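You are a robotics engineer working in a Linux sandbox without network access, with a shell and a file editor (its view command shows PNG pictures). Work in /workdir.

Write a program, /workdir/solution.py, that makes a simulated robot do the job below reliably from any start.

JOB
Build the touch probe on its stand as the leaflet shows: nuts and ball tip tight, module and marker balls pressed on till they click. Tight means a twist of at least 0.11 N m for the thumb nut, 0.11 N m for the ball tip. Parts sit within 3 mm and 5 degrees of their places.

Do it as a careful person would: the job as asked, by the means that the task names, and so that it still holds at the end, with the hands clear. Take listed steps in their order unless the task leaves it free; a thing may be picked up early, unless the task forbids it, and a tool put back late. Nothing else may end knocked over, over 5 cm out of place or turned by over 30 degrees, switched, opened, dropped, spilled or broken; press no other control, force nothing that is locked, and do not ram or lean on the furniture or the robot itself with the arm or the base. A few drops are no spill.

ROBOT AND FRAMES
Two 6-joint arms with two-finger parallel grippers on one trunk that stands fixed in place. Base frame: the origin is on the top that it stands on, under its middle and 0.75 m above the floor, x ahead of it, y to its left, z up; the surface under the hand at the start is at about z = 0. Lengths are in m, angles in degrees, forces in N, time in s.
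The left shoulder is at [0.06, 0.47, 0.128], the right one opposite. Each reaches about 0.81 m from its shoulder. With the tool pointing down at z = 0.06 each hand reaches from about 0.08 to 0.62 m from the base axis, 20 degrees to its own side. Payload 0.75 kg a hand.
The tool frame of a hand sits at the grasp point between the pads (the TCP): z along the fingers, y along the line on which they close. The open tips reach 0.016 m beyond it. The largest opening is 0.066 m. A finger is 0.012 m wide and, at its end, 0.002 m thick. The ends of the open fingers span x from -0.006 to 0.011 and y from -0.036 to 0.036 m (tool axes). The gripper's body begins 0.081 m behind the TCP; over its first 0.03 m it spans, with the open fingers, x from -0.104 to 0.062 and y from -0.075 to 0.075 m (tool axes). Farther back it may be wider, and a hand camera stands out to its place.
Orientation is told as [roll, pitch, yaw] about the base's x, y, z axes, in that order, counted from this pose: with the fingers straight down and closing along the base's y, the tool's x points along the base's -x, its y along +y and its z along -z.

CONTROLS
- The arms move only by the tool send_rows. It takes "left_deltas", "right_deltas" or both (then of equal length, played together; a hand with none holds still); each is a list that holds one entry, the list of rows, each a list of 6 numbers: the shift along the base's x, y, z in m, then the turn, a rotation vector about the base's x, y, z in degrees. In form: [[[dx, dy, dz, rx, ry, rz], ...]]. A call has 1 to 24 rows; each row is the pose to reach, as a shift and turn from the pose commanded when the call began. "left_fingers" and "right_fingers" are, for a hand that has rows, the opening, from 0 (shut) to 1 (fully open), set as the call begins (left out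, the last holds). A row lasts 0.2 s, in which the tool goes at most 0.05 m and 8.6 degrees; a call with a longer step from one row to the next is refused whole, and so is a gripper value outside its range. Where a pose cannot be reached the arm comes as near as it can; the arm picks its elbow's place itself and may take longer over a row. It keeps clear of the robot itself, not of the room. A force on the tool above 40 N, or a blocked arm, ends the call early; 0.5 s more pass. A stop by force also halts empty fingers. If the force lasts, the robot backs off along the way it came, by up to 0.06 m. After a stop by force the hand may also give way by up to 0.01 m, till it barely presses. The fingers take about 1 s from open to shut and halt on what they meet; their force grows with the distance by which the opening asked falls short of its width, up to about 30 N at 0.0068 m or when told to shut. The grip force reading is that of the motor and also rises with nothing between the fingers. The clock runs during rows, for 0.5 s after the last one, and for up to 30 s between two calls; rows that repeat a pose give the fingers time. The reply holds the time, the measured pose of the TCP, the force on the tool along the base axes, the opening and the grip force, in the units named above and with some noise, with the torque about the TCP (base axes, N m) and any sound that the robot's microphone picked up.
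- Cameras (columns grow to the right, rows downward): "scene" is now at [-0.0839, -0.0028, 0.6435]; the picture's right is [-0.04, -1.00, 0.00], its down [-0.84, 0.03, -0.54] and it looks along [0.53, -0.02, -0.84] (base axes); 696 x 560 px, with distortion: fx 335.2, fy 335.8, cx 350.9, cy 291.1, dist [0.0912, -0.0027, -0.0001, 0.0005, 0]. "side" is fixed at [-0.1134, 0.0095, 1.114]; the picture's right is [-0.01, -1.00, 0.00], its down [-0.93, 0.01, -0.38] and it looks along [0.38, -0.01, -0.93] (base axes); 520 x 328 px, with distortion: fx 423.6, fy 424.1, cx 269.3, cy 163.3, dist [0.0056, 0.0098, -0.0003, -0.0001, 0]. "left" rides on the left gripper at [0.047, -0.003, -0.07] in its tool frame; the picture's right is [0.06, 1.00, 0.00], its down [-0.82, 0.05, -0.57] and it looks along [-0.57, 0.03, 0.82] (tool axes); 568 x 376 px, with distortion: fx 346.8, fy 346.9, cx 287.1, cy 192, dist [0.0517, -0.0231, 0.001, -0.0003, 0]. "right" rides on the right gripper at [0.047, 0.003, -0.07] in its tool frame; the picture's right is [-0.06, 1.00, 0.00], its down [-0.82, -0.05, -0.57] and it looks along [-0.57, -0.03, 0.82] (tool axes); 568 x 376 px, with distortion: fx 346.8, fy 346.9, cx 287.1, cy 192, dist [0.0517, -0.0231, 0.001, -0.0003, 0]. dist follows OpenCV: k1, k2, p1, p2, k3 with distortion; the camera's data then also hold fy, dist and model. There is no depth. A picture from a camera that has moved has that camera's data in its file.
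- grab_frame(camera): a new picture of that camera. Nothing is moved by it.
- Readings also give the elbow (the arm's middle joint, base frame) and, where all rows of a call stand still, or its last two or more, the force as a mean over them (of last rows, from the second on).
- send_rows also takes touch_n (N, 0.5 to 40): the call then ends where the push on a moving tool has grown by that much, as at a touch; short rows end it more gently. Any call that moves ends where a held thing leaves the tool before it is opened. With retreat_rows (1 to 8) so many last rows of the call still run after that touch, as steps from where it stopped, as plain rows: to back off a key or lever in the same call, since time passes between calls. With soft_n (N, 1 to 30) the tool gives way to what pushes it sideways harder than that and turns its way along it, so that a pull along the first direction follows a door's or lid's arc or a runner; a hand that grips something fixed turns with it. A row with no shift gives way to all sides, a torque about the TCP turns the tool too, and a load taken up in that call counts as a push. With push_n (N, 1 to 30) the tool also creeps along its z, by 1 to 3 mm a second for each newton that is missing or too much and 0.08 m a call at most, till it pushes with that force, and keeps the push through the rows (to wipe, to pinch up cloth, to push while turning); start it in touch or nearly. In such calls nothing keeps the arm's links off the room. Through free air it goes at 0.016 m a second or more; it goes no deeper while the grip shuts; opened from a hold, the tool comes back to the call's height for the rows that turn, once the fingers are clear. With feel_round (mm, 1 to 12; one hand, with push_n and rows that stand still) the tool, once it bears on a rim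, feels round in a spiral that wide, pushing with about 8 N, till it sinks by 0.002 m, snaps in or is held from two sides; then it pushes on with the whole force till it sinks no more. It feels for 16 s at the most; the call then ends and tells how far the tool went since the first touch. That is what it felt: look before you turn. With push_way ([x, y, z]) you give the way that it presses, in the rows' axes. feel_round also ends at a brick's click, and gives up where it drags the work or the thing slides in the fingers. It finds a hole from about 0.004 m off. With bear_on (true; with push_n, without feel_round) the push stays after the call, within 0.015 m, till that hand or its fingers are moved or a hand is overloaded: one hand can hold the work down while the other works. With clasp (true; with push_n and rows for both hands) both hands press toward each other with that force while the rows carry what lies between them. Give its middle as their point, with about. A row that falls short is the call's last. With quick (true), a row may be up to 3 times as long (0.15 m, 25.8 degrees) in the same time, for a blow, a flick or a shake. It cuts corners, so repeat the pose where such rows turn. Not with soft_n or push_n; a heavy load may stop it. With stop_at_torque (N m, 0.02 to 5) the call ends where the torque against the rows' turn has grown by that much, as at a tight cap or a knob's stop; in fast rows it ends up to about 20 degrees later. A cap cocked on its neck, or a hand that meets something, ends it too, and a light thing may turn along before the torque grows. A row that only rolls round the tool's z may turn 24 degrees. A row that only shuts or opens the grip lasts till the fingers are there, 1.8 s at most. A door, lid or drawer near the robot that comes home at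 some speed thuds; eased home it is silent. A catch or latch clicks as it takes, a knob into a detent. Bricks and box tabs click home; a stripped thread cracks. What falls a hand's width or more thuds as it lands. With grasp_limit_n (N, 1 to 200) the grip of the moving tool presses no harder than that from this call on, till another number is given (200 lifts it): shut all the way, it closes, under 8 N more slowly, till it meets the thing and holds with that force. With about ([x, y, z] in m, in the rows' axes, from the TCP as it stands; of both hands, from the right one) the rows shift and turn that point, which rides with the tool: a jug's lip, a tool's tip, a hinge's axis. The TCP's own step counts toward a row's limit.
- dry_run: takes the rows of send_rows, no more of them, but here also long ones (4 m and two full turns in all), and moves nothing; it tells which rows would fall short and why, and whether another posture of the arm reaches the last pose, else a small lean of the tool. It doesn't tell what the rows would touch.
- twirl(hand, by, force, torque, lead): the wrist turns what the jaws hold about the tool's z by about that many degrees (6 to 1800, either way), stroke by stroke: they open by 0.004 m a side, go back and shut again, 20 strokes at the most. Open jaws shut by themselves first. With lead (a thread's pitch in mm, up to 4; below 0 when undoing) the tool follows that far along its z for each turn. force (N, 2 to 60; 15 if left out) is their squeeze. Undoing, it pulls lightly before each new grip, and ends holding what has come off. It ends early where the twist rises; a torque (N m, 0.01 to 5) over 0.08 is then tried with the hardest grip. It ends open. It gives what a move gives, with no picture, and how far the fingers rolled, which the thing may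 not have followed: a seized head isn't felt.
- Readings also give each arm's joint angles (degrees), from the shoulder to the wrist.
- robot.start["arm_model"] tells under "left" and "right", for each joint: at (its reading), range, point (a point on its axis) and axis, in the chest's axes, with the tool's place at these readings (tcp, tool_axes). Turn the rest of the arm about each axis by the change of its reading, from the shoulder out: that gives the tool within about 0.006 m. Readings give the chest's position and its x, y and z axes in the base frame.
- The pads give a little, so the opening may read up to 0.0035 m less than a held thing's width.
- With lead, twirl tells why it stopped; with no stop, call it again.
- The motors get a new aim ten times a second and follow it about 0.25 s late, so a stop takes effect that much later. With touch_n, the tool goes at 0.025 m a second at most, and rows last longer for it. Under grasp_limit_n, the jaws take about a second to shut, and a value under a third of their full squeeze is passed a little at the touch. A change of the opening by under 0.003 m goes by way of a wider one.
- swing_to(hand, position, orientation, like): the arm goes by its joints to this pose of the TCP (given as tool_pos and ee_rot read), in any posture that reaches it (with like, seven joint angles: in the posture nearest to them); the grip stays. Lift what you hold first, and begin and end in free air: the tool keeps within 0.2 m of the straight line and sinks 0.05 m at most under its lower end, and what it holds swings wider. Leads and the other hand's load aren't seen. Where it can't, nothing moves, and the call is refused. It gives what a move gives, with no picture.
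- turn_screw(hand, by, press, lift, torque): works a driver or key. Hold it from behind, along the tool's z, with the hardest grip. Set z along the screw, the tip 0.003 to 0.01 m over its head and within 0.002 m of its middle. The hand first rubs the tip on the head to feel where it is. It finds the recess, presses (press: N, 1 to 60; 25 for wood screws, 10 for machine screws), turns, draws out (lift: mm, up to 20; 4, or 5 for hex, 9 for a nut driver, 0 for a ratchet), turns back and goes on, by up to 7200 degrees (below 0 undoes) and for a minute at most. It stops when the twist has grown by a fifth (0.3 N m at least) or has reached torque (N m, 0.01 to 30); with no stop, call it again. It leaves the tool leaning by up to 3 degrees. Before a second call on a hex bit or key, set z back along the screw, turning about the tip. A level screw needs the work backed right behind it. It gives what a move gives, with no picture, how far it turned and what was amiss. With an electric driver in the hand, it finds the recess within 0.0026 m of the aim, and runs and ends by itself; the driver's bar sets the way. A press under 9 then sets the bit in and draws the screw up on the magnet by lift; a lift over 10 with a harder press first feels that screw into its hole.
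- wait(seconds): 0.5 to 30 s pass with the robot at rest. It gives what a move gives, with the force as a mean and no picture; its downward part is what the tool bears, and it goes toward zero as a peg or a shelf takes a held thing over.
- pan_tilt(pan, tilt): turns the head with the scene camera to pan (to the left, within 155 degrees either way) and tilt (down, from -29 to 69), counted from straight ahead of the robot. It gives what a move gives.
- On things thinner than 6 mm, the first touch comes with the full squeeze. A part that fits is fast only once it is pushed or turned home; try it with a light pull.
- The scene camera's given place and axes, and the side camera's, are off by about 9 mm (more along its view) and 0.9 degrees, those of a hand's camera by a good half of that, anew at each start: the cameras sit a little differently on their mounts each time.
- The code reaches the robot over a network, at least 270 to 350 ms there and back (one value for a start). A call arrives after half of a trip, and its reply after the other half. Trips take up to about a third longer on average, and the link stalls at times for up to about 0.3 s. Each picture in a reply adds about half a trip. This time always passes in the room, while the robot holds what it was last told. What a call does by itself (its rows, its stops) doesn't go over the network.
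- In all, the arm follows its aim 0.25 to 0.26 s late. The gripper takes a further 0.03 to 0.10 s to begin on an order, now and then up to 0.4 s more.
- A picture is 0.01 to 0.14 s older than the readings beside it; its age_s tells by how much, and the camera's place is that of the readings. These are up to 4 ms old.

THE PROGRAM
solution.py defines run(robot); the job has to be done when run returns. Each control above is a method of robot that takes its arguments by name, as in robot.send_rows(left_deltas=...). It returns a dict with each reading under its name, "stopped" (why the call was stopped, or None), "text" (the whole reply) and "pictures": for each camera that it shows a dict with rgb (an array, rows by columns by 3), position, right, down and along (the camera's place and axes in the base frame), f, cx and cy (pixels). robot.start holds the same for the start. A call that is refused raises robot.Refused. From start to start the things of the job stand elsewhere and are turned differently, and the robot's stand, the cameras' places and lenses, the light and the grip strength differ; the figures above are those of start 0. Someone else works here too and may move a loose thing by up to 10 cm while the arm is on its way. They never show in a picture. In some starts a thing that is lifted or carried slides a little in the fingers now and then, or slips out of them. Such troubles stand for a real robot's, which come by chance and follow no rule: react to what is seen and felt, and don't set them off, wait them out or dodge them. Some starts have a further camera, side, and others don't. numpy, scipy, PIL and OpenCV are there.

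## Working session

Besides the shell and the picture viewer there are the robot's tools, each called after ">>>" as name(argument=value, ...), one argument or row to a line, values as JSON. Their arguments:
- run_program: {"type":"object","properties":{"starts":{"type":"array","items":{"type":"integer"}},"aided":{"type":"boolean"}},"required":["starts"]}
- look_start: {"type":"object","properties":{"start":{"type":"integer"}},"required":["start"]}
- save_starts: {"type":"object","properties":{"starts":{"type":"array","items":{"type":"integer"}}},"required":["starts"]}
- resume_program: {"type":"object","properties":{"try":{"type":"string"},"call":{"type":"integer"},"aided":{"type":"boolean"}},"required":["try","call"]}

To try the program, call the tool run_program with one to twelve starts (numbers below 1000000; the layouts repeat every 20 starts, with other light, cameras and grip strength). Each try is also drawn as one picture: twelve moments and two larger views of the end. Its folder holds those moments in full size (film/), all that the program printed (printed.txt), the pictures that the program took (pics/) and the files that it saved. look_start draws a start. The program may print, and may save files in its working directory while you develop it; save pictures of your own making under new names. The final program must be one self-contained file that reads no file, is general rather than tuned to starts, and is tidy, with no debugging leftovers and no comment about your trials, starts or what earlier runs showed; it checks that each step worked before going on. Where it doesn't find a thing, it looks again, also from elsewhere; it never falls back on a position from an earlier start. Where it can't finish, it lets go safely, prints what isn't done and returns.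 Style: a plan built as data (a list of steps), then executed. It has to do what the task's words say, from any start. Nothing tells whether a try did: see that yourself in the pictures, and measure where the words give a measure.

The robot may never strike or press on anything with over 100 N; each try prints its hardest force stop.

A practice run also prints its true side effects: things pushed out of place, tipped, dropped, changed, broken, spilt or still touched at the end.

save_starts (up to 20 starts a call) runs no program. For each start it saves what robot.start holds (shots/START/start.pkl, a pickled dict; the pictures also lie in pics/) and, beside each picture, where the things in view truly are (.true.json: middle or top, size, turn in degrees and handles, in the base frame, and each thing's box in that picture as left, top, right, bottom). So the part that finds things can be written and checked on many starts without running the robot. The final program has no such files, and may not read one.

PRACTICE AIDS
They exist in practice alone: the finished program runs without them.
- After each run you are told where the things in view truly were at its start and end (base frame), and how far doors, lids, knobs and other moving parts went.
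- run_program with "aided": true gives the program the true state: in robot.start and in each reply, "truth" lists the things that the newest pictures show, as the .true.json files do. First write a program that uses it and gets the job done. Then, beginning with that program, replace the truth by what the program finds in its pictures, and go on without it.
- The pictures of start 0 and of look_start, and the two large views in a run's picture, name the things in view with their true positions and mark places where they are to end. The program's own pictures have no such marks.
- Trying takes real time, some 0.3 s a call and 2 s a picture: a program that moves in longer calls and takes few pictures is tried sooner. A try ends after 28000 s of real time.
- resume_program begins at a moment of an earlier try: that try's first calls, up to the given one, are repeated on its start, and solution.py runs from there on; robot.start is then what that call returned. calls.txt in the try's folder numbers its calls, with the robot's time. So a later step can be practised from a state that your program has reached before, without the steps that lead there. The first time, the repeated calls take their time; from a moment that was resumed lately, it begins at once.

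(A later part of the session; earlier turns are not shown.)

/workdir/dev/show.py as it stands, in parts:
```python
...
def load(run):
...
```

>>> run_program(
  starts=[80,81,85,88,92,99],
  aided=true,
)

```text
start 80: the program ran to its end; ended at 1605 s after 710 calls; force stops 0; side effects: probe marker0 is still touched; picture: runs/027_start80/film.png
truly, at the start (base frame, m): sensor ring middle [0.361, 0.393, 0.014], turned 42.0 degrees; load cell middle [0.157, -0.05, 0.007], turned 175.0 degrees; load cell middle [0.304, -0.153, 0.007], turned -30.0 degrees; load cell middle [0.232, -0.383, 0.015], turned -109.0 degrees; tool plate middle [0.385, 0.216, 0.054], turned 26.0 degrees; spring bush middle [0.153, -0.199, 0.005], turned -177.0 degrees; spring bush middle [0.23, -0.341, 0.013], turned 76.0 degrees; spring bush middle [0.432, -0.162, 0.005], turned -141.0 degrees; probe stem middle [0.411, -0.445, 0.036], turned 119.0 degrees; marker star middle [0.191, 0.218, 0.015], turned 157.0 degrees; amplifier module middle [0.245, 0.436, 0.02], turned -174.0 degrees; thumb nut middle [0.441, -0.107, 0.008], turned 146.0 degrees; thumb nut middle [0.436, -0.225, 0.016], turned 170.0 degrees; thumb nut middle [0.262, -0.125, 0.008], turned 28.0 degrees; ball tip middle [0.261, -0.456, 0.032], turned 66.0 degrees; marker ball middle [0.199, -0.25, 0.02], turned 104.0 degrees
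truly, at the end (base frame, m): sensor ring middle [0.361, 0.393, 0.014], turned 42.0 degrees; load cell middle [0.157, -0.05, 0.007], turned 175.0 degrees; load cell middle [0.304, -0.153, 0.007], turned -30.0 degrees; load cell middle [0.232, -0.383, 0.015], turned -109.0 degrees; tool plate middle [0.236, 0.091, 0.062], turned -85.0 degrees; spring bush middle [0.153, -0.199, 0.005], turned -177.0 degrees; spring bush middle [0.23, -0.341, 0.013], turned 76.0 degrees; spring bush middle [0.432, -0.162, 0.005], turned -141.0 degrees; probe stem middle [0.236, 0.091, 0.062], turned 60.0 degrees; marker star middle [0.234, 0.114, 0.091], turned 159.0 degrees; amplifier module middle [0.246, 0.436, 0.02], turned -174.0 degrees; thumb nut middle [0.441, -0.107, 0.008], turned 146.0 degrees; thumb nut middle [0.436, -0.225, 0.016], turned 170.0 degrees; thumb nut middle [0.262, -0.125, 0.008], turned 28.0 degrees; ball tip middle [0.224, 0.112, 0.115], turned 108.0 degrees; marker ball middle [0.246, -0.47, 0.254], turned 89.0 degrees
not done: marker ball
real 1492 calls 1082

start 81: the program ran to its end; ended at 5016 s after 2633 calls; force stops 0; side effects: probe marker1 is still touched; picture: runs/027_start81/film.png
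truly, at the start (base frame, m): sensor ring middle [0.452, 0.464, 0.012], turned 99.0 degrees; load cell middle [0.207, -0.245, 0.007], turned 116.0 degrees; load cell middle [0.514, -0.171, 0.007], turned 102.0 degrees; load cell middle [0.434, -0.408, 0.015], turned 78.0 degrees; tool plate middle [0.332, 0.167, 0.054], turned -150.0 degrees; spring bush middle [0.289, 0.055, 0.005], turned -85.0 degrees; spring bush middle [0.421, -0.192, 0.005], turned -159.0 degrees; spring bush middle [0.212, -0.434, 0.005], turned -84.0 degrees; probe stem middle [0.197, -0.524, 0.01], turned 121.0 degrees; marker star middle [0.236, 0.336, 0.015], turned 161.0 degrees; amplifier module middle [0.335, 0.054, 0.012], turned -28.0 degrees; thumb nut middle [0.398, -0.503, 0.016], turned 144.0 degrees; thumb nut middle [0.234, -0.072, 0.008], turned 23.0 degrees; thumb nut middle [0.34, -0.556, 0.008], turned -149.0 degrees; ball tip middle [0.589, -0.337, 0.024], turned 88.0 degrees; marker ball middle [0.261, -0.416, 0.02], turned -149.0 degrees
truly, at the end (base frame, m): sensor ring middle [0.452, 0.464, 0.012], turned 99.0 degrees; load cell middle [0.207, -0.245, 0.007], turned 116.0 degrees; load cell middle [0.514, -0.171, 0.007], turned 102.0 degrees; load cell middle [0.434, -0.408, 0.015], turned 78.0 degrees; tool plate middle [0.2, 0.03, 0.04], turned -105.0 degrees; spring bush middle [0.289, 0.055, 0.005], turned -85.0 degrees; spring bush middle [0.421, -0.192, 0.005], turned -159.0 degrees; spring bush middle [0.212, -0.434, 0.005], turned -84.0 degrees; probe stem middle [0.2, 0.03, 0.041], turned -53.0 degrees; marker star middle [0.164, 0.03, 0.046], turned 90.0 degrees; amplifier module middle [0.335, 0.054, 0.012], turned -28.0 degrees; thumb nut middle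 [0.398, -0.503, 0.016], turned 144.0 degrees; thumb nut middle [0.234, -0.072, 0.008], turned 23.0 degrees; thumb nut middle [0.34, -0.556, 0.008], turned -149.0 degrees; ball tip middle [0.142, 0.03, 0.031], turned -99.0 degrees; marker ball middle [0.158, 0.073, 0.008], turned 55.0 degrees
not done: marker ball
real 4447 calls 3897

start 85: the program ran to its end; ended at 1760 s after 803 calls; force stops 0; side effects: none; picture: runs/027_start85/film.png
truly, at the start (base frame, m): sensor ring middle [0.317, 0.445, 0.014], turned 158.0 degrees; load cell middle [0.175, -0.041, 0.007], turned -60.0 degrees; load cell middle [0.396, -0.092, 0.007], turned -158.0 degrees; load cell middle [0.188, -0.427, 0.007], turned -71.0 degrees; tool plate middle [0.398, 0.218, 0.052], turned -113.0 degrees; spring bush middle [0.172, -0.18, 0.005], turned -109.0 degrees; spring bush middle [0.181, -0.23, 0.005], turned 164.0 degrees; spring bush middle [0.177, -0.316, 0.005], turned 169.0 degrees; probe stem middle [0.354, -0.069, 0.028], turned -23.0 degrees; marker star middle [0.203, 0.224, 0.015], turned -33.0 degrees; amplifier module middle [0.236, 0.346, 0.02], turned 80.0 degrees; thumb nut middle [0.497, -0.263, 0.008], turned 111.0 degrees; thumb nut middle [0.297, -0.217, 0.016], turned -175.0 degrees; thumb nut middle [0.395, -0.256, 0.016], turned 103.0 degrees; ball tip middle [0.42, -0.107, 0.01], turned -180.0 degrees; marker ball middle [0.213, -0.374, 0.02], turned -94.0 degrees
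truly, at the end (base frame, m): sensor ring middle [0.317, 0.445, 0.014], turned 158.0 degrees; load cell middle [0.175, -0.041, 0.007], turned -60.0 degrees; load cell middle [0.396, -0.092, 0.007], turned -158.0 degrees; load cell middle [0.188, -0.427, 0.007], turned -71.0 degrees; tool plate middle [0.267, 0.107, 0.06], turned -3.0 degrees; spring bush middle [0.172, -0.18, 0.005], turned -109.0 degrees; spring bush middle [0.181, -0.23, 0.005], turned 164.0 degrees; spring bush middle [0.177, -0.316, 0.005], turned 169.0 degrees; probe stem middle [0.268, 0.107, 0.06], turned -7.0 degrees; marker star middle [0.281, 0.14, 0.064], turned -11.0 degrees; amplifier module middle [0.236, 0.346, 0.02], turned 80.0 degrees; thumb nut middle [0.497, -0.263, 0.008], turned 111.0 degrees; thumb nut middle [0.297, -0.217, 0.016], turned -175.0 degrees; thumb nut middle [0.395, -0.256, 0.016], turned 103.0 degrees; ball tip middle [0.274, 0.165, 0.057], turned 175.0 degrees; marker ball middle [0.213, -0.374, 0.02], turned -95.0 degrees
not done: marker ball
real 1605 calls 1141

start 88: the program ran to its end; ended at 2538 s after 1230 calls; force stops 0; side effects: none; picture: runs/027_start88/film.png
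truly, at the start (base frame, m): sensor ring middle [0.228, 0.467, 0.012], turned 18.0 degrees; load cell middle [0.527, 0.12, 0.007], turned -35.0 degrees; load cell middle [0.493, -0.105, 0.007], turned 139.0 degrees; load cell middle [0.244, -0.181, 0.015], turned -116.0 degrees; tool plate middle [0.417, 0.495, 0.054], turned 162.0 degrees; spring bush middle [0.309, 0.16, 0.005], turned -163.0 degrees; spring bush middle [0.487, 0.066, 0.005], turned -170.0 degrees; spring bush middle [0.547, -0.46, 0.005], turned 12.0 degrees; probe stem middle [0.208, -0.126, 0.028], turned 66.0 degrees; marker star middle [0.465, 0.235, 0.014], turned -82.0 degrees; amplifier module middle [0.323, 0.31, 0.021], turned -37.0 degrees; thumb nut middle [0.475, 0.013, 0.008], turned -44.0 degrees; thumb nut middle [0.357, -0.193, 0.016], turned 138.0 degrees; thumb nut middle [0.44, -0.385, 0.016], turned -167.0 degrees; ball tip middle [0.508, -0.346, 0.032], turned 167.0 degrees; marker ball middle [0.465, -0.328, 0.02], turned 119.0 degrees
truly, at the end (base frame, m): sensor ring middle [0.229, 0.467, 0.012], turned 18.0 degrees; load cell middle [0.527, 0.12, 0.007], turned -35.0 degrees; load cell middle [0.493, -0.105, 0.007], turned 139.0 degrees; load cell middle [0.244, -0.181, 0.015], turned -116.0 degrees; tool plate middle [0.329, 0.05, 0.082], turned 150.0 degrees; spring bush middle [0.309, 0.16, 0.005], turned -163.0 degrees; spring bush middle [0.487, 0.066, 0.005], turned -170.0 degrees; spring bush middle [0.547, -0.46, 0.005], turned 12.0 degrees; probe stem middle [0.33, 0.049, 0.083], turned 86.0 degrees; marker star middle [0.335, 0.061, 0.117], turned 153.0 degrees; amplifier module middle [0.313, 0.299, 0.018], turned -40.0 degrees; thumb nut middle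 [0.475, 0.013, 0.008], turned -44.0 degrees; thumb nut middle [0.357, -0.193, 0.016], turned 138.0 degrees; thumb nut middle [0.44, -0.385, 0.016], turned -167.0 degrees; ball tip middle [0.329, 0.05, 0.141], turned 159.0 degrees; marker ball middle [0.352, 0.095, 0.13], turned 166.0 degrees
not done: marker ball
real 2702 calls 2254

start 92: the program ran to its end; ended at 1531 s after 681 calls; force stops 1, the hardest at 42 N; side effects: none; picture: runs/027_start92/film.png
truly, at the start (base frame, m): sensor ring middle [0.272, 0.42, 0.014], turned 167.0 degrees; load cell middle [0.497, -0.349, 0.015], turned 61.0 degrees; load cell middle [0.258, -0.529, 0.007], turned -68.0 degrees; load cell middle [0.275, -0.443, 0.015], turned 60.0 degrees; tool plate middle [0.434, 0.233, 0.054], turned -104.0 degrees; spring bush middle [0.494, -0.235, 0.005], turned -147.0 degrees; spring bush middle [0.351, -0.193, 0.005], turned -136.0 degrees; spring bush middle [0.448, -0.152, 0.005], turned -28.0 degrees; probe stem middle [0.199, -0.369, 0.01], turned -89.0 degrees; marker star middle [0.248, 0.189, 0.015], turned -163.0 degrees; amplifier module middle [0.41, 0.113, 0.012], turned -63.0 degrees; thumb nut middle [0.217, 0.023, 0.008], turned -91.0 degrees; thumb nut middle [0.465, -0.451, 0.016], turned -180.0 degrees; thumb nut middle [0.235, -0.125, 0.008], turned 111.0 degrees; ball tip middle [0.431, -0.199, 0.024], turned -119.0 degrees; marker ball middle [0.361, -0.489, 0.02], turned 95.0 degrees
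truly, at the end (base frame, m): sensor ring middle [0.272, 0.42, 0.014], turned 167.0 degrees; load cell middle [0.497, -0.349, 0.015], turned 61.0 degrees; load cell middle [0.258, -0.529, 0.007], turned -68.0 degrees; load cell middle [0.275, -0.443, 0.015], turned 60.0 degrees; tool plate middle [0.288, -0.122, 0.06], turned -68.0 degrees; spring bush middle [0.494, -0.235, 0.005], turned -147.0 degrees; spring bush middle [0.351, -0.193, 0.005], turned -136.0 degrees; spring bush middle [0.448, -0.152, 0.005], turned -28.0 degrees; probe stem middle [0.288, -0.123, 0.06], turned -83.0 degrees; marker star middle [0.298, -0.134, 0.093], turned 51.0 degrees; amplifier module middle [0.41, 0.113, 0.012], turned -63.0 degrees; thumb nut middle [0.217, 0.023, 0.008], turned -91.0 degrees; thumb nut middle [0.465, -0.451, 0.016], turned -180.0 degrees; thumb nut middle [0.223, -0.149, 0.01], turned 145.0 degrees; ball tip middle [0.289, -0.129, 0.118], turned 150.0 degrees; marker ball middle [0.149, -0.092, 0.012], turned 74.0 degrees
not done: marker ball
real 1427 calls 1060

start 99: the program ran to its end; ended at 4762 s after 2483 calls; force stops 0; side effects: none; picture: runs/027_start99/film.png
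truly, at the start (base frame, m): sensor ring middle [0.182, 0.301, 0.012], turned 176.0 degrees; load cell middle [0.328, -0.187, 0.011], turned 23.0 degrees; load cell middle [0.362, -0.282, 0.015], turned -113.0 degrees; load cell middle [0.294, -0.525, 0.007], turned -112.0 degrees; tool plate middle [0.419, 0.042, 0.046], turned -99.0 degrees; spring bush middle [0.447, -0.439, 0.013], turned 41.0 degrees; spring bush middle [0.454, -0.393, 0.013], turned 90.0 degrees; spring bush middle [0.24, -0.421, 0.013], turned -140.0 degrees; probe stem middle [0.384, -0.351, 0.036], turned 176.0 degrees; marker star middle [0.268, 0.183, 0.012], turned 180.0 degrees; amplifier module middle [0.299, 0.383, 0.02], turned -122.0 degrees; thumb nut middle [0.171, -0.351, 0.008], turned 97.0 degrees; thumb nut middle [0.191, -0.2, 0.016], turned 0.0 degrees; thumb nut middle [0.206, -0.247, 0.016], turned 107.0 degrees; ball tip middle [0.201, -0.495, 0.024], turned 1.0 degrees; marker ball middle [0.233, -0.133, 0.012], turned 51.0 degrees
truly, at the end (base frame, m): sensor ring middle [0.182, 0.301, 0.012], turned 176.0 degrees; load cell middle [0.328, -0.187, 0.011], turned 23.0 degrees; load cell middle [0.362, -0.282, 0.015], turned -113.0 degrees; load cell middle [0.294, -0.525, 0.007], turned -112.0 degrees; tool plate middle [0.287, 0.137, 0.04], turned -12.0 degrees; spring bush middle [0.447, -0.439, 0.013], turned 41.0 degrees; spring bush middle [0.454, -0.393, 0.013], turned 90.0 degrees; spring bush middle [0.24, -0.421, 0.013], turned -140.0 degrees; probe stem middle [0.287, 0.137, 0.04], turned -1.0 degrees; marker star middle [0.283, 0.171, 0.028], turned 153.0 degrees; amplifier module middle [0.299, 0.383, 0.02], turned -122.0 degrees; thumb nut middle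 [0.171, -0.351, 0.008], turned 97.0 degrees; thumb nut middle [0.191, -0.2, 0.016], turned 0.0 degrees; thumb nut middle [0.206, -0.247, 0.016], turned 107.0 degrees; ball tip middle [0.298, 0.194, 0.03], turned 150.0 degrees; marker ball middle [0.284, 0.148, 0.012], turned 131.0 degrees
not done: marker ball
real 4065 calls 3588
```

```bash
cd /workdir; python dev/sum.py 027 | cut -c1-700
```

```text
80:38 plate survey |107 L0/c4.0 39.8 0.4 in [0.6/0.72]
80:143 stem R10/c4.2 54.4 3.8 in [0.3/0.75]
80:171 star L0/c11.4 (f0.36 x0 z-1 r0) 1.8 -1.8 in [1.0/0.68]
80:201 tip j176/0.4 j1/0.33 R10/c5.4 9.5 5.8 4.1 in [4.2/0.79] [-0.2/0.76]
80:267 tip* [-0.2/0.68]
80:281 ball j0/0.27 j177/0.42 L10/c5.4 0.3 -0.0 click in [0.3/0.77]
80:308 ball L10/c5.2 1.0 -0.0 noclick (f0.66 x-6 z-0 r-23) (A0.35 0,0) FAIL (A0.33 0,0) (A0.44 1,-0) |345 look_around |354 survey |423 j84/0.27 |428 look_around |441 R0/c4.1 (A0.36 0,0) FAIL 0.2 set_down (A0.37 0,0) (A0.38 0,0) (A0.44 -0,0) |474 R0/c3.8 (f0.75 x-4 z-3 r-22) (A0.36 0,0) FAIL 0.9 set_down (A0.39 0,0) (A0.4 0,0) (A0.4 0,-0) |505 j0/0.29 j152/0.48 R0/c3.7 (f0.76 x-2 z1 r-11) (A0.36 0,0) FAIL 1.0 set_down (A0.42 -0,-0) |531 j28/0.36 j150/0.52 R0/c3.7 (A0.36 0,0) FAIL 0.3 set_down (A0.4 -0,-0) |558 j28/0.35 j150/0.48 R0/c3.7 (A0.36 0,0) FAIL 0.6 set_down (A0.43 0,0) |585 j31/0.06 |590 look_around |598 j85/0.35 |603 look_around |611 j82/0.23 |616 look_around |624 survey |693 j0/0.2
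81:38 plate survey |107 L20/c5.3 42.0 -0.2 in [0.6/0.67]
81:141 stem j90/0.88 R90/c5.5 -0.0 set_down |162 R0/c3.6 !Mishap ['and): the held thing left the tool; the comma'] |178 look_around |191 R0/c3.7 66.0 55.0 3.6 in [-0.2/0.73]
81:221 star L0/c17.1 -0.5 set_down |243 j179/0.7 |248 L0/c21.5 -1.5 set_down |270 j179/0.7 |275 L0/c20.9 -1.7 set_down |298 j178/0.71 |303 |303 look_around |312 R0/c4.5 (f0.44 x3 z0 r1) 5.4 1.8 -0.7 in [-0.5!NO/0.36] |344
81:348 tip inf NOPICK |362 inf -0.7 set_down |383 R0/c3.9 (A0.43 -0,0) 5.4 4.4 in [4.4/0.73] [0.4/0.78]
81:446 tip* [-0.0/0.75]
81:460 ball R10/c5.5 5.1 click in [0.4/0.74]
81:482 ball R0/c3.7 3.0 1.0 noclick 1.6 0.8 noclick (A0.43 -0,-0) 2.4 0.7 noclick (A0.44 0,-0) 2.7 1.3 noclick (A0.44 0,0) 1.3 0.6 noclick (A0.44 0,0) 2.2 0.9 noclick (A0.43 -0,0) 3.1 1.0 noclick (A0.43 0,-0) 3.0 0.6 noclick (A0.41 -0,-0) 2.3 0.8 noclick FAIL (f0.63 x-5 z-1 r-22) 3.3 set_down |610 R0/c3.6 (A0.44 -0,0) 2.5 -1.0 noclick (A0.43 0,0) 2.0 -0.8 noclick (A0.43 0,-0) 2.0 -0.4 noclick (A0.43 0,0) 2.2 -0.7 noclick (A0.43 -0,0) 2.6 -0.1 noclick (A0.41 -0,-0) 1.7 -0.3 noclick (A0.42 0,-0) 2.5 -0.0 noclick (A0.43 -0,0) 2.4 -0.9 noclick (A0.42 0,-0) 2.3 -1.9 noclick FAIL -0.1 set_down |760 R0/c3.6 (A0.43 -0,0) 2.0 -1.2 noclick (A0.43 -0,0) 2.6 -0.2 noclick (A0.42 0,-0) 2.2 -0.8 noclick (A
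85:38 plate survey |107 j7/0.6 L0/c3.4 39.9 0.4 in [-0.2/0.65]
85:141 stem R20/c5.6 55.8 45.7 in [0.7/0.8]
85:166 star L0/c4.4 3.1 in [-0.3/0.66]
85:196 tip j14/0.46 j28/0.43 inf NOPICK |205 j13/0.42 j17/0.48 inf NOPICK |213 j17/0.39 j154/0.58 j24/0.47 |218 look_around |227 j96/0.25 |232 look_around |240 survey |309 j0/0.4 j0/0.31 |313 look_around |323 j96/0.5 j0/0.25 j0/0.23 R90/c10.2 22.4 set_down |340 j13/0.55 j11/0.35 |345 look_around |353 j94/0.24 |358 look_around |366 survey |435 j13/0.44 j37/0.41 inf NOPICK |444 j25/0.42 j12/0.4 R20/c15.0 NOPICK |460 !Mishap ['hand): the arm was blocked (arm near the robo'] |462 j14/0.38 j15/0.61 j12/0.55 |467 look_around |476 survey |546 j176/0.4 j0/0.32 L0/c3.9 (A0.4 -1,-0) 6.3 3.6 in [4.1/0.73] [0.4/0.75]
85:609 tip* [0.3/0.76]
85:623 ball R20/c8.6 NOPICK |638 j0/0.27 j173/0.31 L10/c5.5 NOPICK |646 R20/c8.8 NOPICK |661 j0/0.09 |667 look_around |676 j79/0.5 j0/0.32 j0/0.28 L90/c17.5 -0.8 set_down |700 j85/0.56 L90/c6.3 (f0.52 x1 z2 r14) -3.1 set_down |723 L20/c8.0 2.5 -0.5 noclick (A0.19 0,0) FAIL (f0.54 x-7 z-1 r-32) 3.2 set_down (A0.39 0,0) (A0.38 0,0) (A0.37 0,0) (A0.27 0,0) (A0.26 0,0) (A0.32 0,0) (A0.26 0,0) (A0.37 0,0) (A0.13 0,0) (A0.39 0,0) (A0.39 0,0) (A0.26 0,0) (A0.32 0,0) (A0.19 0,0) (A0.2 0,0) (A0.26 0,0)
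88:38 plate survey |107 L0/c3.5 38.4 -0.2 in [0.1/0.68]
88:141 stem L20/c5.8 55.2 2.8 in [0.3/0.74]
88:168 star L0/c5.8 (f0.39 x-0 z-0 r0) 9.8 3.3 in [0.4/0.64]
88:199 tip R20/c7.4 9.0 8.4 5.3 3.6 in [4.3/0.79] [0.1/0.77]
88:272 tip* [0.1/0.78]
88:286 ball inf -0.8 set_down |308 L0/c4.2 1.9 0.4 noclick (f0.63 x-4 z-2 r1) 2.6 -0.1 click in [0.5/0.77]
88:347 ball R20/c6.7 1.9 -0.2 noclick (f0.42 x-4 z-2 r-10) 2.7 1.8 noclick 2.9 2.3 noclick (f0.46 x-1 z-1 r-10) -0.1 noclick (f0.27 x0 z0 r0) FAIL -2.6 set_down |426 L0/c3.7 3.1 0.2 noclick (f0.64 x-4 z-2 r0) 2.1 0.1 noclick (f0.53 x-5 z-2 r-13) 2.7 -0.6 noclick 2.8 -1.0 noclick 2.6 -0.3 noclick -0.8 noclick 2.1 -0.9 noclick 2.7 -0.2 noclick 1.6 -1.2 noclick FAIL -3.4 set_down |567 j78/0.59 |572 j78/0.55 |576 L0/c3.6 2.4 0.2 noclick (f0.65 x-4 z-2 r1) 2.6 -0.0 noclick (f0.5 x-5 z-3 r-11) 0.4 -1.1 noclick 2.4 -2.6 noclick 0.4 -1.8 noclick 0.9 -1.5 noclick 2.3 -0.6 noclick 2.1 -0.6 noclick 2.0 -2.5 noclick FAIL -3.3 set_down |718 j77/0.56 |723 L0/c3.7 2.3 0.2 noclick (f0.61 x-4 z-2 r0) 2.3 -0.
88:1038 ball j78/0.55 |1043 |1043 look_around |1051 j76/0.55 |1055 j75/0.6 |1059 j73/0.52 j95/0.29 j150/0.38 |1063 j78/0.59 |1067 j78/0.56 |1071 j78/0.53 j25/0.28 j152/0.41 |1075 |1075 look_around |1083 j81/0.38 j97/0.2 j177/0.26 |1088 j78/0.38 j98/0.21 j14/0.26 |1092 j74/0.37 j152/0.21 j151/0.28 |1096 j73/0.37 j152/0.22 j150/0.28 |1100 j78/0.37 j151/0.22 j151/0.31 |1104 j74/0.34 |1108 look_around |1116 j80/0.33 |1121 look_around |1129 survey |1198 j83/0.21 |1202 look_around |1216 j82/0.39 j92/0.18 j88/0.26 inf NOPICK
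92:38 plate survey |107 L20/c5.5 39.7 1.1 in [0.9/0.71]
92:141 stem j89/0.88 R90/c5.5 0.4 set_down |162 R0/c3.6 65.6 56.2 3.2 in [-0.5/0.8]
92:192 star L20/c9.5 5.9 5.8 7.5 (f0.52 x1 z-2 r-0) 2.6 in [0.8/0.66]
92:241 tip R0/c4.2 4.5 4.1 in [4.3/0.71] [0.1/0.71]
92:305 tip* [-0.3/0.71]
92:319 ball R10/c5.1 2.3 -0.3 click in [-0.3/0.73]
92:343 ball R0/c3.7 (f0.56 x-6 z-4 r-24) 6.1 noclick (f0.67 x-4 z-6 r-23) FAIL -1.2 set_down |378 j86/0.59 inf -1.1 set_down |402 R20/c6.7 0.9 -0.4 noclick (A0.19 0,0) FAIL (f0.47 x-7 z-1 r-33) 52.9 set_down |438 R0/c3.5 (A0.38 0,0) FAIL 0.2 set_down (A0.39 0,0) (A0.35 0,0) (A0.4 0,0) |472 j30/0.11 |477 look_around |485 j0/0.29 j0/0.33 R0/c3.5 NOPICK |499 j12/0.11 |503 look_around |511 j0/0.2 |516 look_around |529 survey |598 j0/0.29 j0/0.29 R0/c3.5 (A0.4 0,0) FAIL 0.0 set_down (A0.36 0,0) (A0.35 0,0) |630 j0/0.29 j18/0.42 R0/c3.8 (A0.39 0,0) FAIL 0.3 set_down (A0.34 0,0) (A0.33 0,0) (A0.33 0,0) |664 j28/0.34 j151/0.47 !Mishap ['and): the force on the tool passed its limit '] |674 j79/0.33
99:38 plate survey |107 L10/c4.8 39.8 1.3 in [0.5/0.64]
99:140 stem R10/c4.2 55.1 3.9 in [0.3/0.81]
99:168 star j7/0.57 L0/c4.3 8.5 8.2 8.4 (f0.48 x0 z-2 r-4) 10.0 18.3 (f0.56 x-0 z-4 r-8) 2.9 in [0.4/0.69]
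99:221 tip j0/0.44 j0/0.32 R20/c6.8 10.2 5.1 5.0 in [4.1/0.81] [0.3/0.79]
99:288 tip* [0.0/0.79]
99:301 ball j0/0.28 j0/0.35 R20/c5.6 2.8 0.1 noclick (A0.2 0,0) FAIL (f0.11 x0 z0 r0) 48.1 set_down (A0.42 -5,-7) |336 R20/c5.4 (f0.48 x-7 z-0 r-26) (A0.14 0,0) FAIL (f0.77 x-2 z-0 r-10) 0.9 set_down (A0.41 1,-1) |364 j84/0.57 L90/c16.3 -0.7 set_down |386 L0/c4.1 (A0.41 -0,0) 1.4 -2.9 noclick (A0.42 0,-0) 2.3 -1.3 noclick (A0.42 0,0) 2.1 -0.9 noclick (A0.41 -0,-0) 2.8 -2.2 noclick (A0.41 -0,-0) 0.5 -2.7 noclick (A0.42 -0,0) 2.4 -0.1 noclick (A0.42 0,0) 0.8 -0.9 noclick (A0.42 -0,-0) 0.6 -1.9 noclick (f0.42 x-2 z-0 r-13) (A0.43 -0,0) 0.0 -1.1 noclick FAIL -3.0 set_down |540 R20/c6.2 (A0.08 0,0) FAIL 0.2 set_down (A0.42 -0,1) |566 L0/c4.5 (A0.42 0,-0) 2.0 -2.3 noclick (A0.41 0,0) -1.1 noclick 
```

View /workdir/runs/027_start80/film.png

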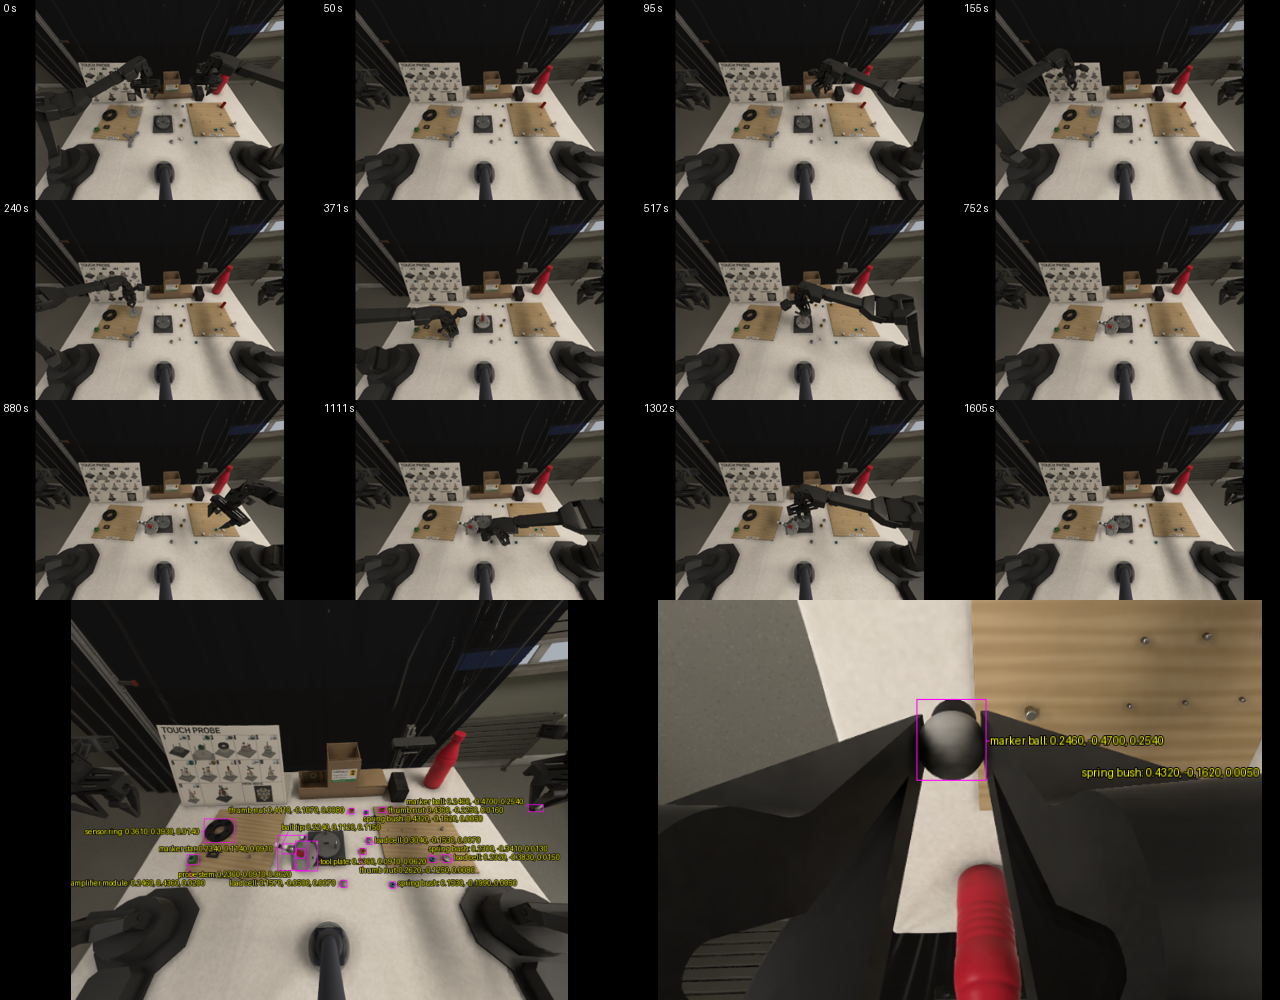

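```bash
cd /workdir && cat dev/calls.py; python - <<'E'
import pickle,glob
for run in sorted(glob.glob('runs/027_*')):
    d=pickle.load(open(run+'/data.pkl','rb'))
    print(run,[(l['n'],l['r'].get('heard'),[b for b in l['by'] if b in('land','sink','press','let_go','back_off','relax','screw')][-1:]) for l in d['log'] if l['what']=='call' and l['r'].get('heard')][:14])
E
python dev/calls.py 027_start80 292 335
```

```text
import sys; sys.path.insert(0,'/workdir/dev')
from show import *
d=load(sys.argv[1]); a,b=int(sys.argv[2]),int(sys.argv[3]); last={}
for l in d['log']:
    if l['what']=='call' and l['name']!='grab_frame':
        r,k=l['r'],l['k']; s=k.get('hand') or ('left' if 'left_deltas' in k else 'right'); p=1000*np.array(r[s+'_tool_pos'])
        if a<=l['n']<=b:
            rows=np.array(k[s+'_deltas'][0]) if s+'_deltas' in k else np.zeros((1,6))
            ex={x.replace(s+'_',''):(round(y,2) if isinstance(y,float) else y) for x,y in k.items() if 'deltas' not in x and x!='hand'}
            odd={x:y for x,y in r.items() if not x.startswith(('left','right','chest','head')) and x not in('t','text','truth') and y}
            print(l['n'],f"{r['t']:.1f}",'<'.join([x for x in l['by'] if x not in('g','send')][:-3:-1]),len(rows),(rows[-1,:3]*1000).round(1),'got',(p-last.get(s,p)).round(1),f"z{p[2]:.1f} o{1000*r[s+'_opening']:.1f} g{r[s+'_gripper_force']:.0f}",'F',r[s+'_ft_force'],*(['M',r[s+'_moment']] if len(sys.argv)>4 else []),ex or '',odd or '')
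        last[s]=p
runs/027_start80 [(303, 'snap', ['press']), (326, 'snap', ['sink'])]
runs/027_start81 [(477, 'snap', ['press']), (499, 'snap', ['sink']), (603, 'pop', [])]
runs/027_start85 [(743, 'snap', ['sink']), (753, 'pop', [])]
runs/027_start88 [(326, 'snap', ['sink']), (336, 'pop', ['land']), (342, 'snap', ['press']), (367, 'snap', ['sink']), (374, 'pop', ['relax']), (445, 'snap', ['sink']), (455, 'pop', ['land']), (594, 'snap', ['sink']), (604, 'pop', ['land']), (741, 'snap', ['sink']), (750, 'pop', ['land']), (881, 'snap', ['sink']), (891, 'pop', ['land']), (1033, 'snap', ['press'])]
runs/027_start92 [(338, 'snap', ['press']), (420, 'snap', ['sink'])]
runs/027_start99 [(320, 'snap', ['sink']), (330, 'pop', [])]
292 637.6 land<land 10 [-0.4 -1.2  0.1] got [-0.1 -2.6 -2.4] z20.2 o30.1 g0 F [0.9, -0.5, 1.4]  
293 640.4 land<land 10 [-0.3 -0.   1. ] got [-1.2 -0.1  4.4] z24.6 o30.1 g0 F [0.9, -1.4, 1.9]  
294 642.1 set_fingers<pick_up 2 [0. 0. 0.] got [ 0.   1.1 -2.8] z21.8 o14.3 g24 F [-1.7, 7.4, -0.6] {'fingers': 0.0} 
295 644.3 move<back_off 7 [ 1.4 -0.8 51.3] got [ 0.5  0.9 29.3] z51.1 o14.3 g24 F [0.6, -1.0, -3.2]  
296 647.4 move<fly 11 [134.6 154.1 108.2] got [133.9 149.  120.8] z171.9 o14.3 g24 F [3.4, -6.8, 1.4]  
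297 650.2 land<land 10 [ -1.   -0.7 -12. ] got [0.1 1.1 0.2] z172.1 o14.3 g25 F [0.8, 0.6, 2.0]  
299 654.0 land<land 10 [ -0.9   1.7 -17.7] got [ -1.1   0.3 -16.9] z155.2 o14.3 g24 F [-0.3, -1.0, 2.0]  
300 656.8 land<land 10 [  0.1   0.9 -11.5] got [ 1.1  0.9 -8.3] z146.9 o14.3 g24 F [-1.5, 1.4, 4.6]  
301 658.0 lower<sink 2 [-0.   0.  -2.2] got [-1.6 -0.6 -5.2] z141.7 o14.3 g24 F [-0.3, 0.1, 1.3]  
302 659.2 lower<sink 2 [-0.  -0.  -2.2] got [ 0.3 -0.4 -0.3] z141.4 o14.3 g24 F [-0.9, -0.3, 3.1]  
303 660.6 press<click_home 3 [-0.8  1.6 -5.1] got [-0.2  0.  -0.8] z140.6 o14.3 g25 F [-0.7, 0.1, 6.7]  {'heard': 'snap'}
304 662.1 relax<click_home 3 [ 1.2 -2.7 14.2] got [-0.7  0.7  0.1] z140.7 o14.3 g24 F [0.3, -1.4, -1.4]  
305 663.5 set_fingers<let_go 2 [0. 0. 0.] got [ 0.3 -0.3  0.1] z140.8 o24.2 g0 F [1.4, -3.8, 1.4] {'fingers': 0.36} 
306 665.7 move<back_off 7 [-2.8  4.5 47.7] got [-0.8  3.1 38.2] z179.0 o24.2 g0 F [1.5, -1.1, -2.5]  
307 667.3 move<fly 4 [-31.6  42.9  -3.1] got [-29.9  43.    6.8] z185.8 o65.7 g0 F [2.1, -4.0, 1.2] {'fingers': 1.0} 
309 671.9 move<fly 13 [ 117.3  -70.5 -116.6] got [ 114.3  -70.4 -108.1] z77.7 o65.7 g0 F [0.3, -1.2, 1.6] {'fingers': 1.0} 
311 675.6 move<fly 12 [ 6.1 36.2  0.3] got [  5.6  38.1 -10.5] z67.2 o65.7 g0 F [4.2, -5.0, 0.4] {'fingers': 1.0} 
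313 678.4 move<fly 4 [ 27.6 -19.1  16.2] got [ 25.4 -20.2   7.4] z74.6 o43.4 g0 F [6.2, -8.4, -1.2] {'fingers': 0.67} 
314 681.2 land<land 10 [ -2.6  -0.9 -30. ] got [ -0.5   1.3 -15.9] z58.7 o43.4 g0 F [-3.9, 5.2, -0.7]  
316 684.5 land<land 10 [  5.5  -7.9 -19.6] got [  5.3  -9.7 -14.8] z43.9 o29.4 g0 F [1.1, 0.8, 2.4] {'fingers': 0.45} 
317 687.4 land<land 10 [  0.1   1.  -18.1] got [  1.1   2.6 -21.4] z22.5 o29.4 g0 F [-1.1, 3.0, 1.5]  
318 690.2 land<land 10 [-0.5 -0.3  0.7] got [-2.1 -1.3  0.9] z23.4 o29.4 g0 F [-2.2, 2.6, 1.4]  
319 691.6 set_fingers<pick_up 2 [0. 0. 0.] got [ 0.   0.1 -0.7] z22.7 o13.8 g24 F [-3.6, 3.1, 2.7] {'fingers': 0.0} 
320 693.8 move<back_off 7 [ 1.8 -1.1 51.5] got [ 1.1 -0.3 32. ] z54.7 o13.8 g24 F [1.8, -0.7, -2.8]  
321 696.9 move<fly 11 [-195.5  -30.4  112.1] got [-191.8  -31.7  122.9] z177.6 o13.8 g24 F [2.3, -7.4, 1.3]  
322 699.7 land<land 10 [ -0.9  -1.3 -18.7] got [-0.8 -1.6 -5.7] z171.9 o13.8 g23 F [-0.3, 1.0, 1.1]  
324 703.5 land<land 10 [ -0.9   3.2 -18.7] got [ -2.1   3.4 -18.8] z153.1 o13.8 g24 F [1.0, 0.1, 2.0]  
325 706.4 land<land 10 [  0.7  -0.1 -11. ] got [  1.3  -1.2 -11.9] z141.2 o13.8 g24 F [-0.1, 1.4, 3.1]  
326 707.6 lower<sink 2 [-0.  -0.  -2.2] got [-0.1  0.2 -1. ] z140.2 o13.8 g24 F [-0.9, 4.9, 3.9]  {'heard': 'snap'}
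327 708.8 lower<sink 2 [-0.  -0.  -2.2] got [ 0.  -0.1  0. ] z140.2 o13.8 g24 F [-1.7, 3.5, 5.2]  
328 710.0 lower<sink 2 [-0.   0.  -2.2] got [ 0.  -0.3  0. ] z140.2 o13.8 g24 F [-0.3, 0.9, 10.7]  
329 711.5 press<click_home 3 [-0.6  1.8 -5.2] got [ 0.  -0.1 -0.1] z140.1 o13.8 g24 F [-1.7, 0.6, 15.7]  
330 712.9 press<click_home 3 [-0.6  1.9 -5.2] got [-0.1  0.   0. ] z140.1 o13.8 g24 F [-0.1, -1.2, 19.4]  
331 714.3 press<click_home 3 [-0.6  1.9 -5.1] got [-0.1  0.   0. ] z140.1 o13.8 g24 F [-0.3, -0.3, 18.6]  
332 715.7 press<click_home 3 [-0.6  2.  -5.1] got [-0.1  0.  -0.1] z140.0 o13.8 g25 F [1.1, -4.3, 25.8]  
333 717.2 relax<click_home 3 [ 3.3 -8.4 32.7] got [0.  0.1 0.2] z140.2 o13.8 g24 F [-0.3, -0.1, 0.1]  
334 720.2 land<land 11 [-0.9  1.3 20.4] got [ 5.9  3.8 22.9] z163.1 o13.9 g24 F [2.8, -1.0, -0.3]  
```

```bash
cd /workdir && python dev/calls.py 027_start88 365 375; python dev/calls.py 027_start80 232 280 M | cut -c1-230 | grep -v "fly\|back_off"
```

```text
365 815.5 land<land 10 [  0.6  -0.3 -10.6] got [  0.8  -0.2 -10.4] z140.2 o14.2 g21 F [-1.2, -4.4, -1.2]  
366 816.8 lower<sink 2 [ 0.   0.  -2.2] got [ 0.2 -0.3 -1.2] z139.0 o14.2 g21 F [-1.2, -0.4, 2.5]  
367 818.0 lower<sink 2 [ 0.   0.  -2.2] got [-0.2  0.5 -0.9] z138.1 o14.2 g21 F [-0.7, 0.7, 5.5]  {'heard': 'snap'}
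368 819.7 press<click_home 3 [-1.1 -1.7 -6.3] got [ 0.1  0.1 -0.1] z138.0 o14.2 g21 F [-0.6, -1.2, 9.3]  
369 821.2 press<click_home 3 [-1.2 -1.8 -6.3] got [-0.1 -0.3 -0.2] z137.8 o14.2 g21 F [-0.7, -0.3, 12.0]  
370 822.6 press<click_home 3 [-1.2 -1.8 -6.2] got [ 0.2 -1.2 -0.2] z137.6 o14.2 g22 F [1.1, 1.3, 16.5]  
371 824.1 press<click_home 3 [-1.2 -1.9 -6.1] got [-0.2 -0.8 -4.3] z133.3 o13.0 g21 F [-0.4, 1.6, 18.7]  
372 825.6 press<click_home 3 [-1.2 -1.9 -6. ] got [-0.5 -0.2 -0.1] z133.2 o13.0 g21 F [0.8, 4.2, 22.0]  
373 827.0 press<click_home 3 [-1.2 -2.  -6. ] got [-0.7 -0.2 -0.5] z132.7 o12.9 g21 F [2.1, 7.2, 26.3]  
374 828.5 relax<click_home 3 [ 4.7  9.6 42. ] got [ 0.9 -0.2  2.1] z134.8 o12.9 g21 F [-1.3, -4.3, -1.8]  {'heard': 'pop'}
375 831.6 land<land 11 [ 2.3  1.  25.3] got [ 0.8  1.8 32. ] z166.8 o12.9 g21 F [0.6, 0.7, 1.6]  
232 489.6 relax<screw 3 [-1.5  0.7  8.9] got [-0.1 -0.2 -0.3] z144.3 o30.8 g0 F [-0.1, -2.3, -0.6] M [0.05, -0.07, 0.0]  
233 492.6 screw<build_in 7 [0. 0. 0.] got [ 0.5 -0.2  0. ] z144.3 o21.0 g12 F [0.2, -2.6, 0.8] M [0.04, -0.09, 0.0] {'fingers': 0.27, 'stop_at_torque': 0.14} 
234 494.9 screw<build_in 7 [ 0.8 -0.3 -2.2] got [-0.4  0.9 -1.1] z143.2 o30.8 g0 F [-0.3, -2.2, 0.0] M [-0.02, 0.0, 0.01] {'fingers': 0.47} 
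235 497.3 screw<build_in 7 [0. 0. 0.] got [ 0.6 -0.7 -0.4] z142.8 o21.3 g14 F [2.4, 4.0, 5.6] M [-0.16, -0.03, 0.01] {'fingers': 0.27, 'stop_at_torque': 0.14} 
236 500.6 screw<build_in 7 [ 0.2 -0.2 -0.5] got [-0.1  0.2 -1.8] z141.0 o31.0 g0 F [2.9, 5.8, 1.6] M [-0.11, 0.09, 0.0] {'fingers': 0.47} 
237 503.2 screw<build_in 7 [0. 0. 0.] got [-0.9 -0.4  0.1] z141.1 o21.2 g14 F [2.2, 1.9, 0.2] M [-0.18, 0.07, 0.03] {'fingers': 0.27, 'stop_at_torque': 0.14} 
238 505.6 screw<build_in 7 [ 0.1 -0.1  0. ] got [-0.1 -0.3  2.3] z143.4 o31.3 g0 F [-2.7, -5.6, -2.1] M [0.08, 0.0, 0.0] {'fingers': 0.47} 
239 508.4 screw<build_in 7 [0. 0. 0.] got [0.7 0.3 0.6] z144.0 o20.7 g11 F [1.8, 1.1, -0.6] M [-0.13, 0.08, 0.01] {'fingers': 0.27, 'stop_at_torque': 0.14} 
240 511.1 screw<build_in 7 [ 0.3  0.1 -0.7] got [ 0.3  0.7 -2.4] z141.6 o30.5 g0 F [2.7, 4.6, 2.2] M [-0.15, 0.11, 0.02] {'fingers': 0.47} 
241 513.5 screw<build_in 7 [0. 0. 0.] got [-0.4 -0.5 -0.2] z141.4 o21.1 g12 F [1.6, 3.8, 2.9] M [-0.19, -0.02, 0.02] {'fingers': 0.27, 'stop_at_torque': 0.14} 
242 516.7 screw<build_in 7 [ 0.1 -0.2 -0.3] got [0.1 0.2 0.4] z141.8 o31.2 g0 F [0.9, 0.7, 0.4] M [0.03, 0.03, -0.02] {'fingers': 0.47} 
243 519.1 screw<build_in 7 [0. 0. 0.] got [ 0.2 -0.3 -0.4] z141.4 o21.2 g13 F [2.0, 3.0, 0.1] M [-0.15, 0.08, 0.02] {'fingers': 0.27, 'stop_at_torque': 0.14} 
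244 522.0 screw<build_in 7 [ 0.1 -0.1 -0.4] got [-0.1  0.  -1.2] z140.2 o31.4 g0 F [2.6, 4.5, 0.9] M [-0.11, 0.08, -0.01] {'fingers': 0.47} 
245 524.6 screw<build_in 7 [0. 0. 0.] got [-1.2 -0.8 -0.3] z139.9 o21.1 g13 F [-2.0, -4.5, 1.0] M [-0.02, 0.04, -0.01] {'fingers': 0.27, 'stop_at_torque': 0.14} 
246 527.0 screw<build_in 7 [ 0.1 -0.  -0.1] got [0.7 1.  1.5] z141.4 o31.3 g0 F [1.9, 2.6, 0.4] M [-0.04, 0.07, 0.03] {'fingers': 0.47} 
247 529.5 screw<build_in 7 [0. 0. 0.] got [ 0.2  0.  -0.1] z141.3 o20.7 g12 F [1.5, 2.6, 1.3] M [-0.13, 0.09, 0.05] {'fingers': 0.27, 'stop_at_torque': 0.14} 
248 531.9 screw<build_in 7 [ 0.3 -0.1 -0.4] got [-0.1  0.2  0. ] z141.3 o30.5 g0 F [-0.2, -0.6, 0.4] M [-0.05, -0.01, 0.0] {'fingers': 0.47} 
249 534.4 screw<build_in 7 [0. 0. 0.] got [ 0.4 -0.3  0.1] z141.4 o21.0 g11 F [1.8, 2.7, 4.7] M [-0.11, 0.01, 0.04] {'fingers': 0.27, 'stop_at_torque': 0.14} 
250 537.6 screw<build_in 7 [ 0.2 -0.1 -0.5] got [ 0.9 -0.7 -1.5] z139.9 o31.2 g0 F [-2.0, -3.6, -1.0] M [0.13, -0.02, 0.02] {'fingers': 0.47} 
251 540.1 screw<build_in 7 [0. 0. 0.] got [-1.5  0.4 -0.1] z139.8 o21.4 g14 F [0.3, 0.4, -0.1] M [-0.06, 0.07, 0.03] {'fingers': 0.27, 'stop_at_torque': 0.14} 
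252 542.7 screw<build_in 7 [-0.1  0.1 -0.2] got [0.7 0.2 1.3] z141.1 o31.4 g0 F [0.8, 2.9, 1.3] M [-0.08, 0.11, 0.0] {'fingers': 0.47} 
254 546.0 screw<build_in 7 [0. 0. 0.] got [ 0.3 -0.1 -0.4] z140.7 o21.2 g14 F [-1.2, -3.5, 0.3] M [0.1, -0.09, 0.02] {'fingers': 0.27, 'stop_at_torque': 0.14} 
255 548.5 screw<build_in 7 [ 0.  -0.4 -0.7] got [-0.1 -0.3 -2.2] z138.5 o30.9 g0 F [0.9, 1.9, 0.3] M [-0.06, 0.03, 0.0] {'fingers': 0.47} 
256 551.1 screw<build_in 7 [0. 0. 0.] got [-0.7  0.4  0.2] z138.7 o20.7 g9 F [1.1, 3.4, 1.5] M [-0.18, 0.03, 0.06] {'fingers': 0.27, 'stop_at_torque': 0.14} 
257 553.9 screw<build_in 7 [ 0. -0. -0.] got [ 0.1 -0.5  0.1] z138.8 o30.8 g0 F [0.5, -1.4, -0.4] M [0.01, 0.05, -0.04] {'fingers': 0.47} 
258 556.4 screw<build_in 7 [0. 0. 0.] got [ 0.1  0.4 -0.1] z138.7 o21.0 g12 F [1.4, 3.8, 1.9] M [-0.15, 0.03, 0.01] {'fingers': 0.27, 'stop_at_torque': 0.14} 
259 559.0 screw<build_in 7 [ 0.2  0.  -0.2] got [ 0.5  0.3 -0.2] z138.5 o31.4 g0 F [2.1, 4.7, 0.8] M [-0.1, 0.07, -0.03] {'fingers': 0.47} 
260 561.4 screw<build_in 7 [0. 0. 0.] got [-0.5 -0.4 -0.2] z138.3 o21.3 g14 F [1.4, 3.2, 2.7] M [-0.2, 0.02, 0.04] {'fingers': 0.27, 'stop_at_torque': 0.14} 
261 564.7 screw<build_in 7 [ 0.  -0.2 -0.2] got [ 0.3 -0.4 -0.2] z138.1 o31.2 g0 F [0.2, 0.8, -0.6] M [-0.04, 0.05, 0.01] {'fingers': 0.47} 
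262 570.1 screw<build_in 22 [0. 0. 0.] got [-0.5 -0.4 -0.1] z138.0 o20.9 g24 F [-1.0, -0.7, 0.5] M [-0.07, 0.0, 0.01] {'fingers': 0.2, 'stop_at_torque': 0.14} 
263 572.5 screw<build_in 7 [ 0.1  0.  -0.1] got [1.4 0.2 0. ] z138.0 o30.9 g0 F [-0.7, 0.1, -0.6] M [-0.03, 0.03, 0.03] {'fingers': 0.47} 
264 573.7 set_fingers<let_go 2 [0. 0. 0.] got [0.  0.  0.1] z138.1 o30.9 g0 F [0.4, -1.0, -0.4] M [-0.06, 0.05, -0.01] {'fingers': 0.47} 
269 583.8 land<land 10 [  1.4  -0.9 -17.1] got [  2.    0.  -15.8] z155.6 o31.0 g0 F [-1.8, -4.3, -1.3] M [0.03, 0.04, 0.0]  
271 587.4 land<land 10 [-1.4  0.1 -5.6] got [-1.9  0.3 -4. ] z151.6 o31.0 g0 F [1.0, 1.9, 1.7] M [-0.1, 0.09, -0.01]  
272 590.2 land<land 10 [  0.4   0.  -13. ] got [  2.   -0.3 -12.1] z139.5 o31.0 g0 F [0.0, 0.8, 3.1] M [-0.17, 0.01, -0.06]  
273 591.6 relax<screw 3 [-0.3  0.6  8.7] got [-0.4 -0.4 -1. ] z138.5 o31.0 g0 F [0.4, 0.2, -1.1] M [0.1, -0.09, 0.02]  
274 597.8 screw<tighten 22 [0. 0. 0.] got [-3.2  1.1 -0.1] z138.4 o20.7 g23 F [0.1, -1.2, -0.1] M [0.12, -0.06, 0.16] {'fingers': 0.2, 'stop_at_torque': 0.14} 
275 600.1 screw<tighten 7 [-1.4  0.1 -1.6] got [-0.1  0.2 -1. ] z137.4 o31.4 g0 F [-0.7, -0.7, -0.2] M [0.17, -0.04, 0.0] {'fingers': 0.47} 
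276 603.2 screw<tighten 22 [0. 0. 0.] got [ 1.1 -0.5  0.2] z137.6 o20.3 g21 F [-2.9, -7.1, 0.0] M [0.21, -0.06, -0.07] {'fingers': 0.2, 'stop_at_torque': 0.14} {'stopped': 'stopped in row 8 (right hand): the torque grew by the amo
277 604.2 renew_aim<set_fingers 1 [0. 0. 0.] got [0.  0.1 0. ] z137.6 o20.3 g22 F [0.6, 1.5, 0.3] M [-0.01, -0.04, 0.0] {'position': [0.2777372127418505, 0.0018592381764180707, 0.1508530257869431], 'orientation': [0.39797091386926
278 605.6 set_fingers<let_go 2 [0. 0. 0.] got [0. 0. 0.] z137.6 o31.5 g0 F [1.1, 1.0, -0.9] M [-0.03, -0.04, -0.01] {'fingers': 0.47} 
```

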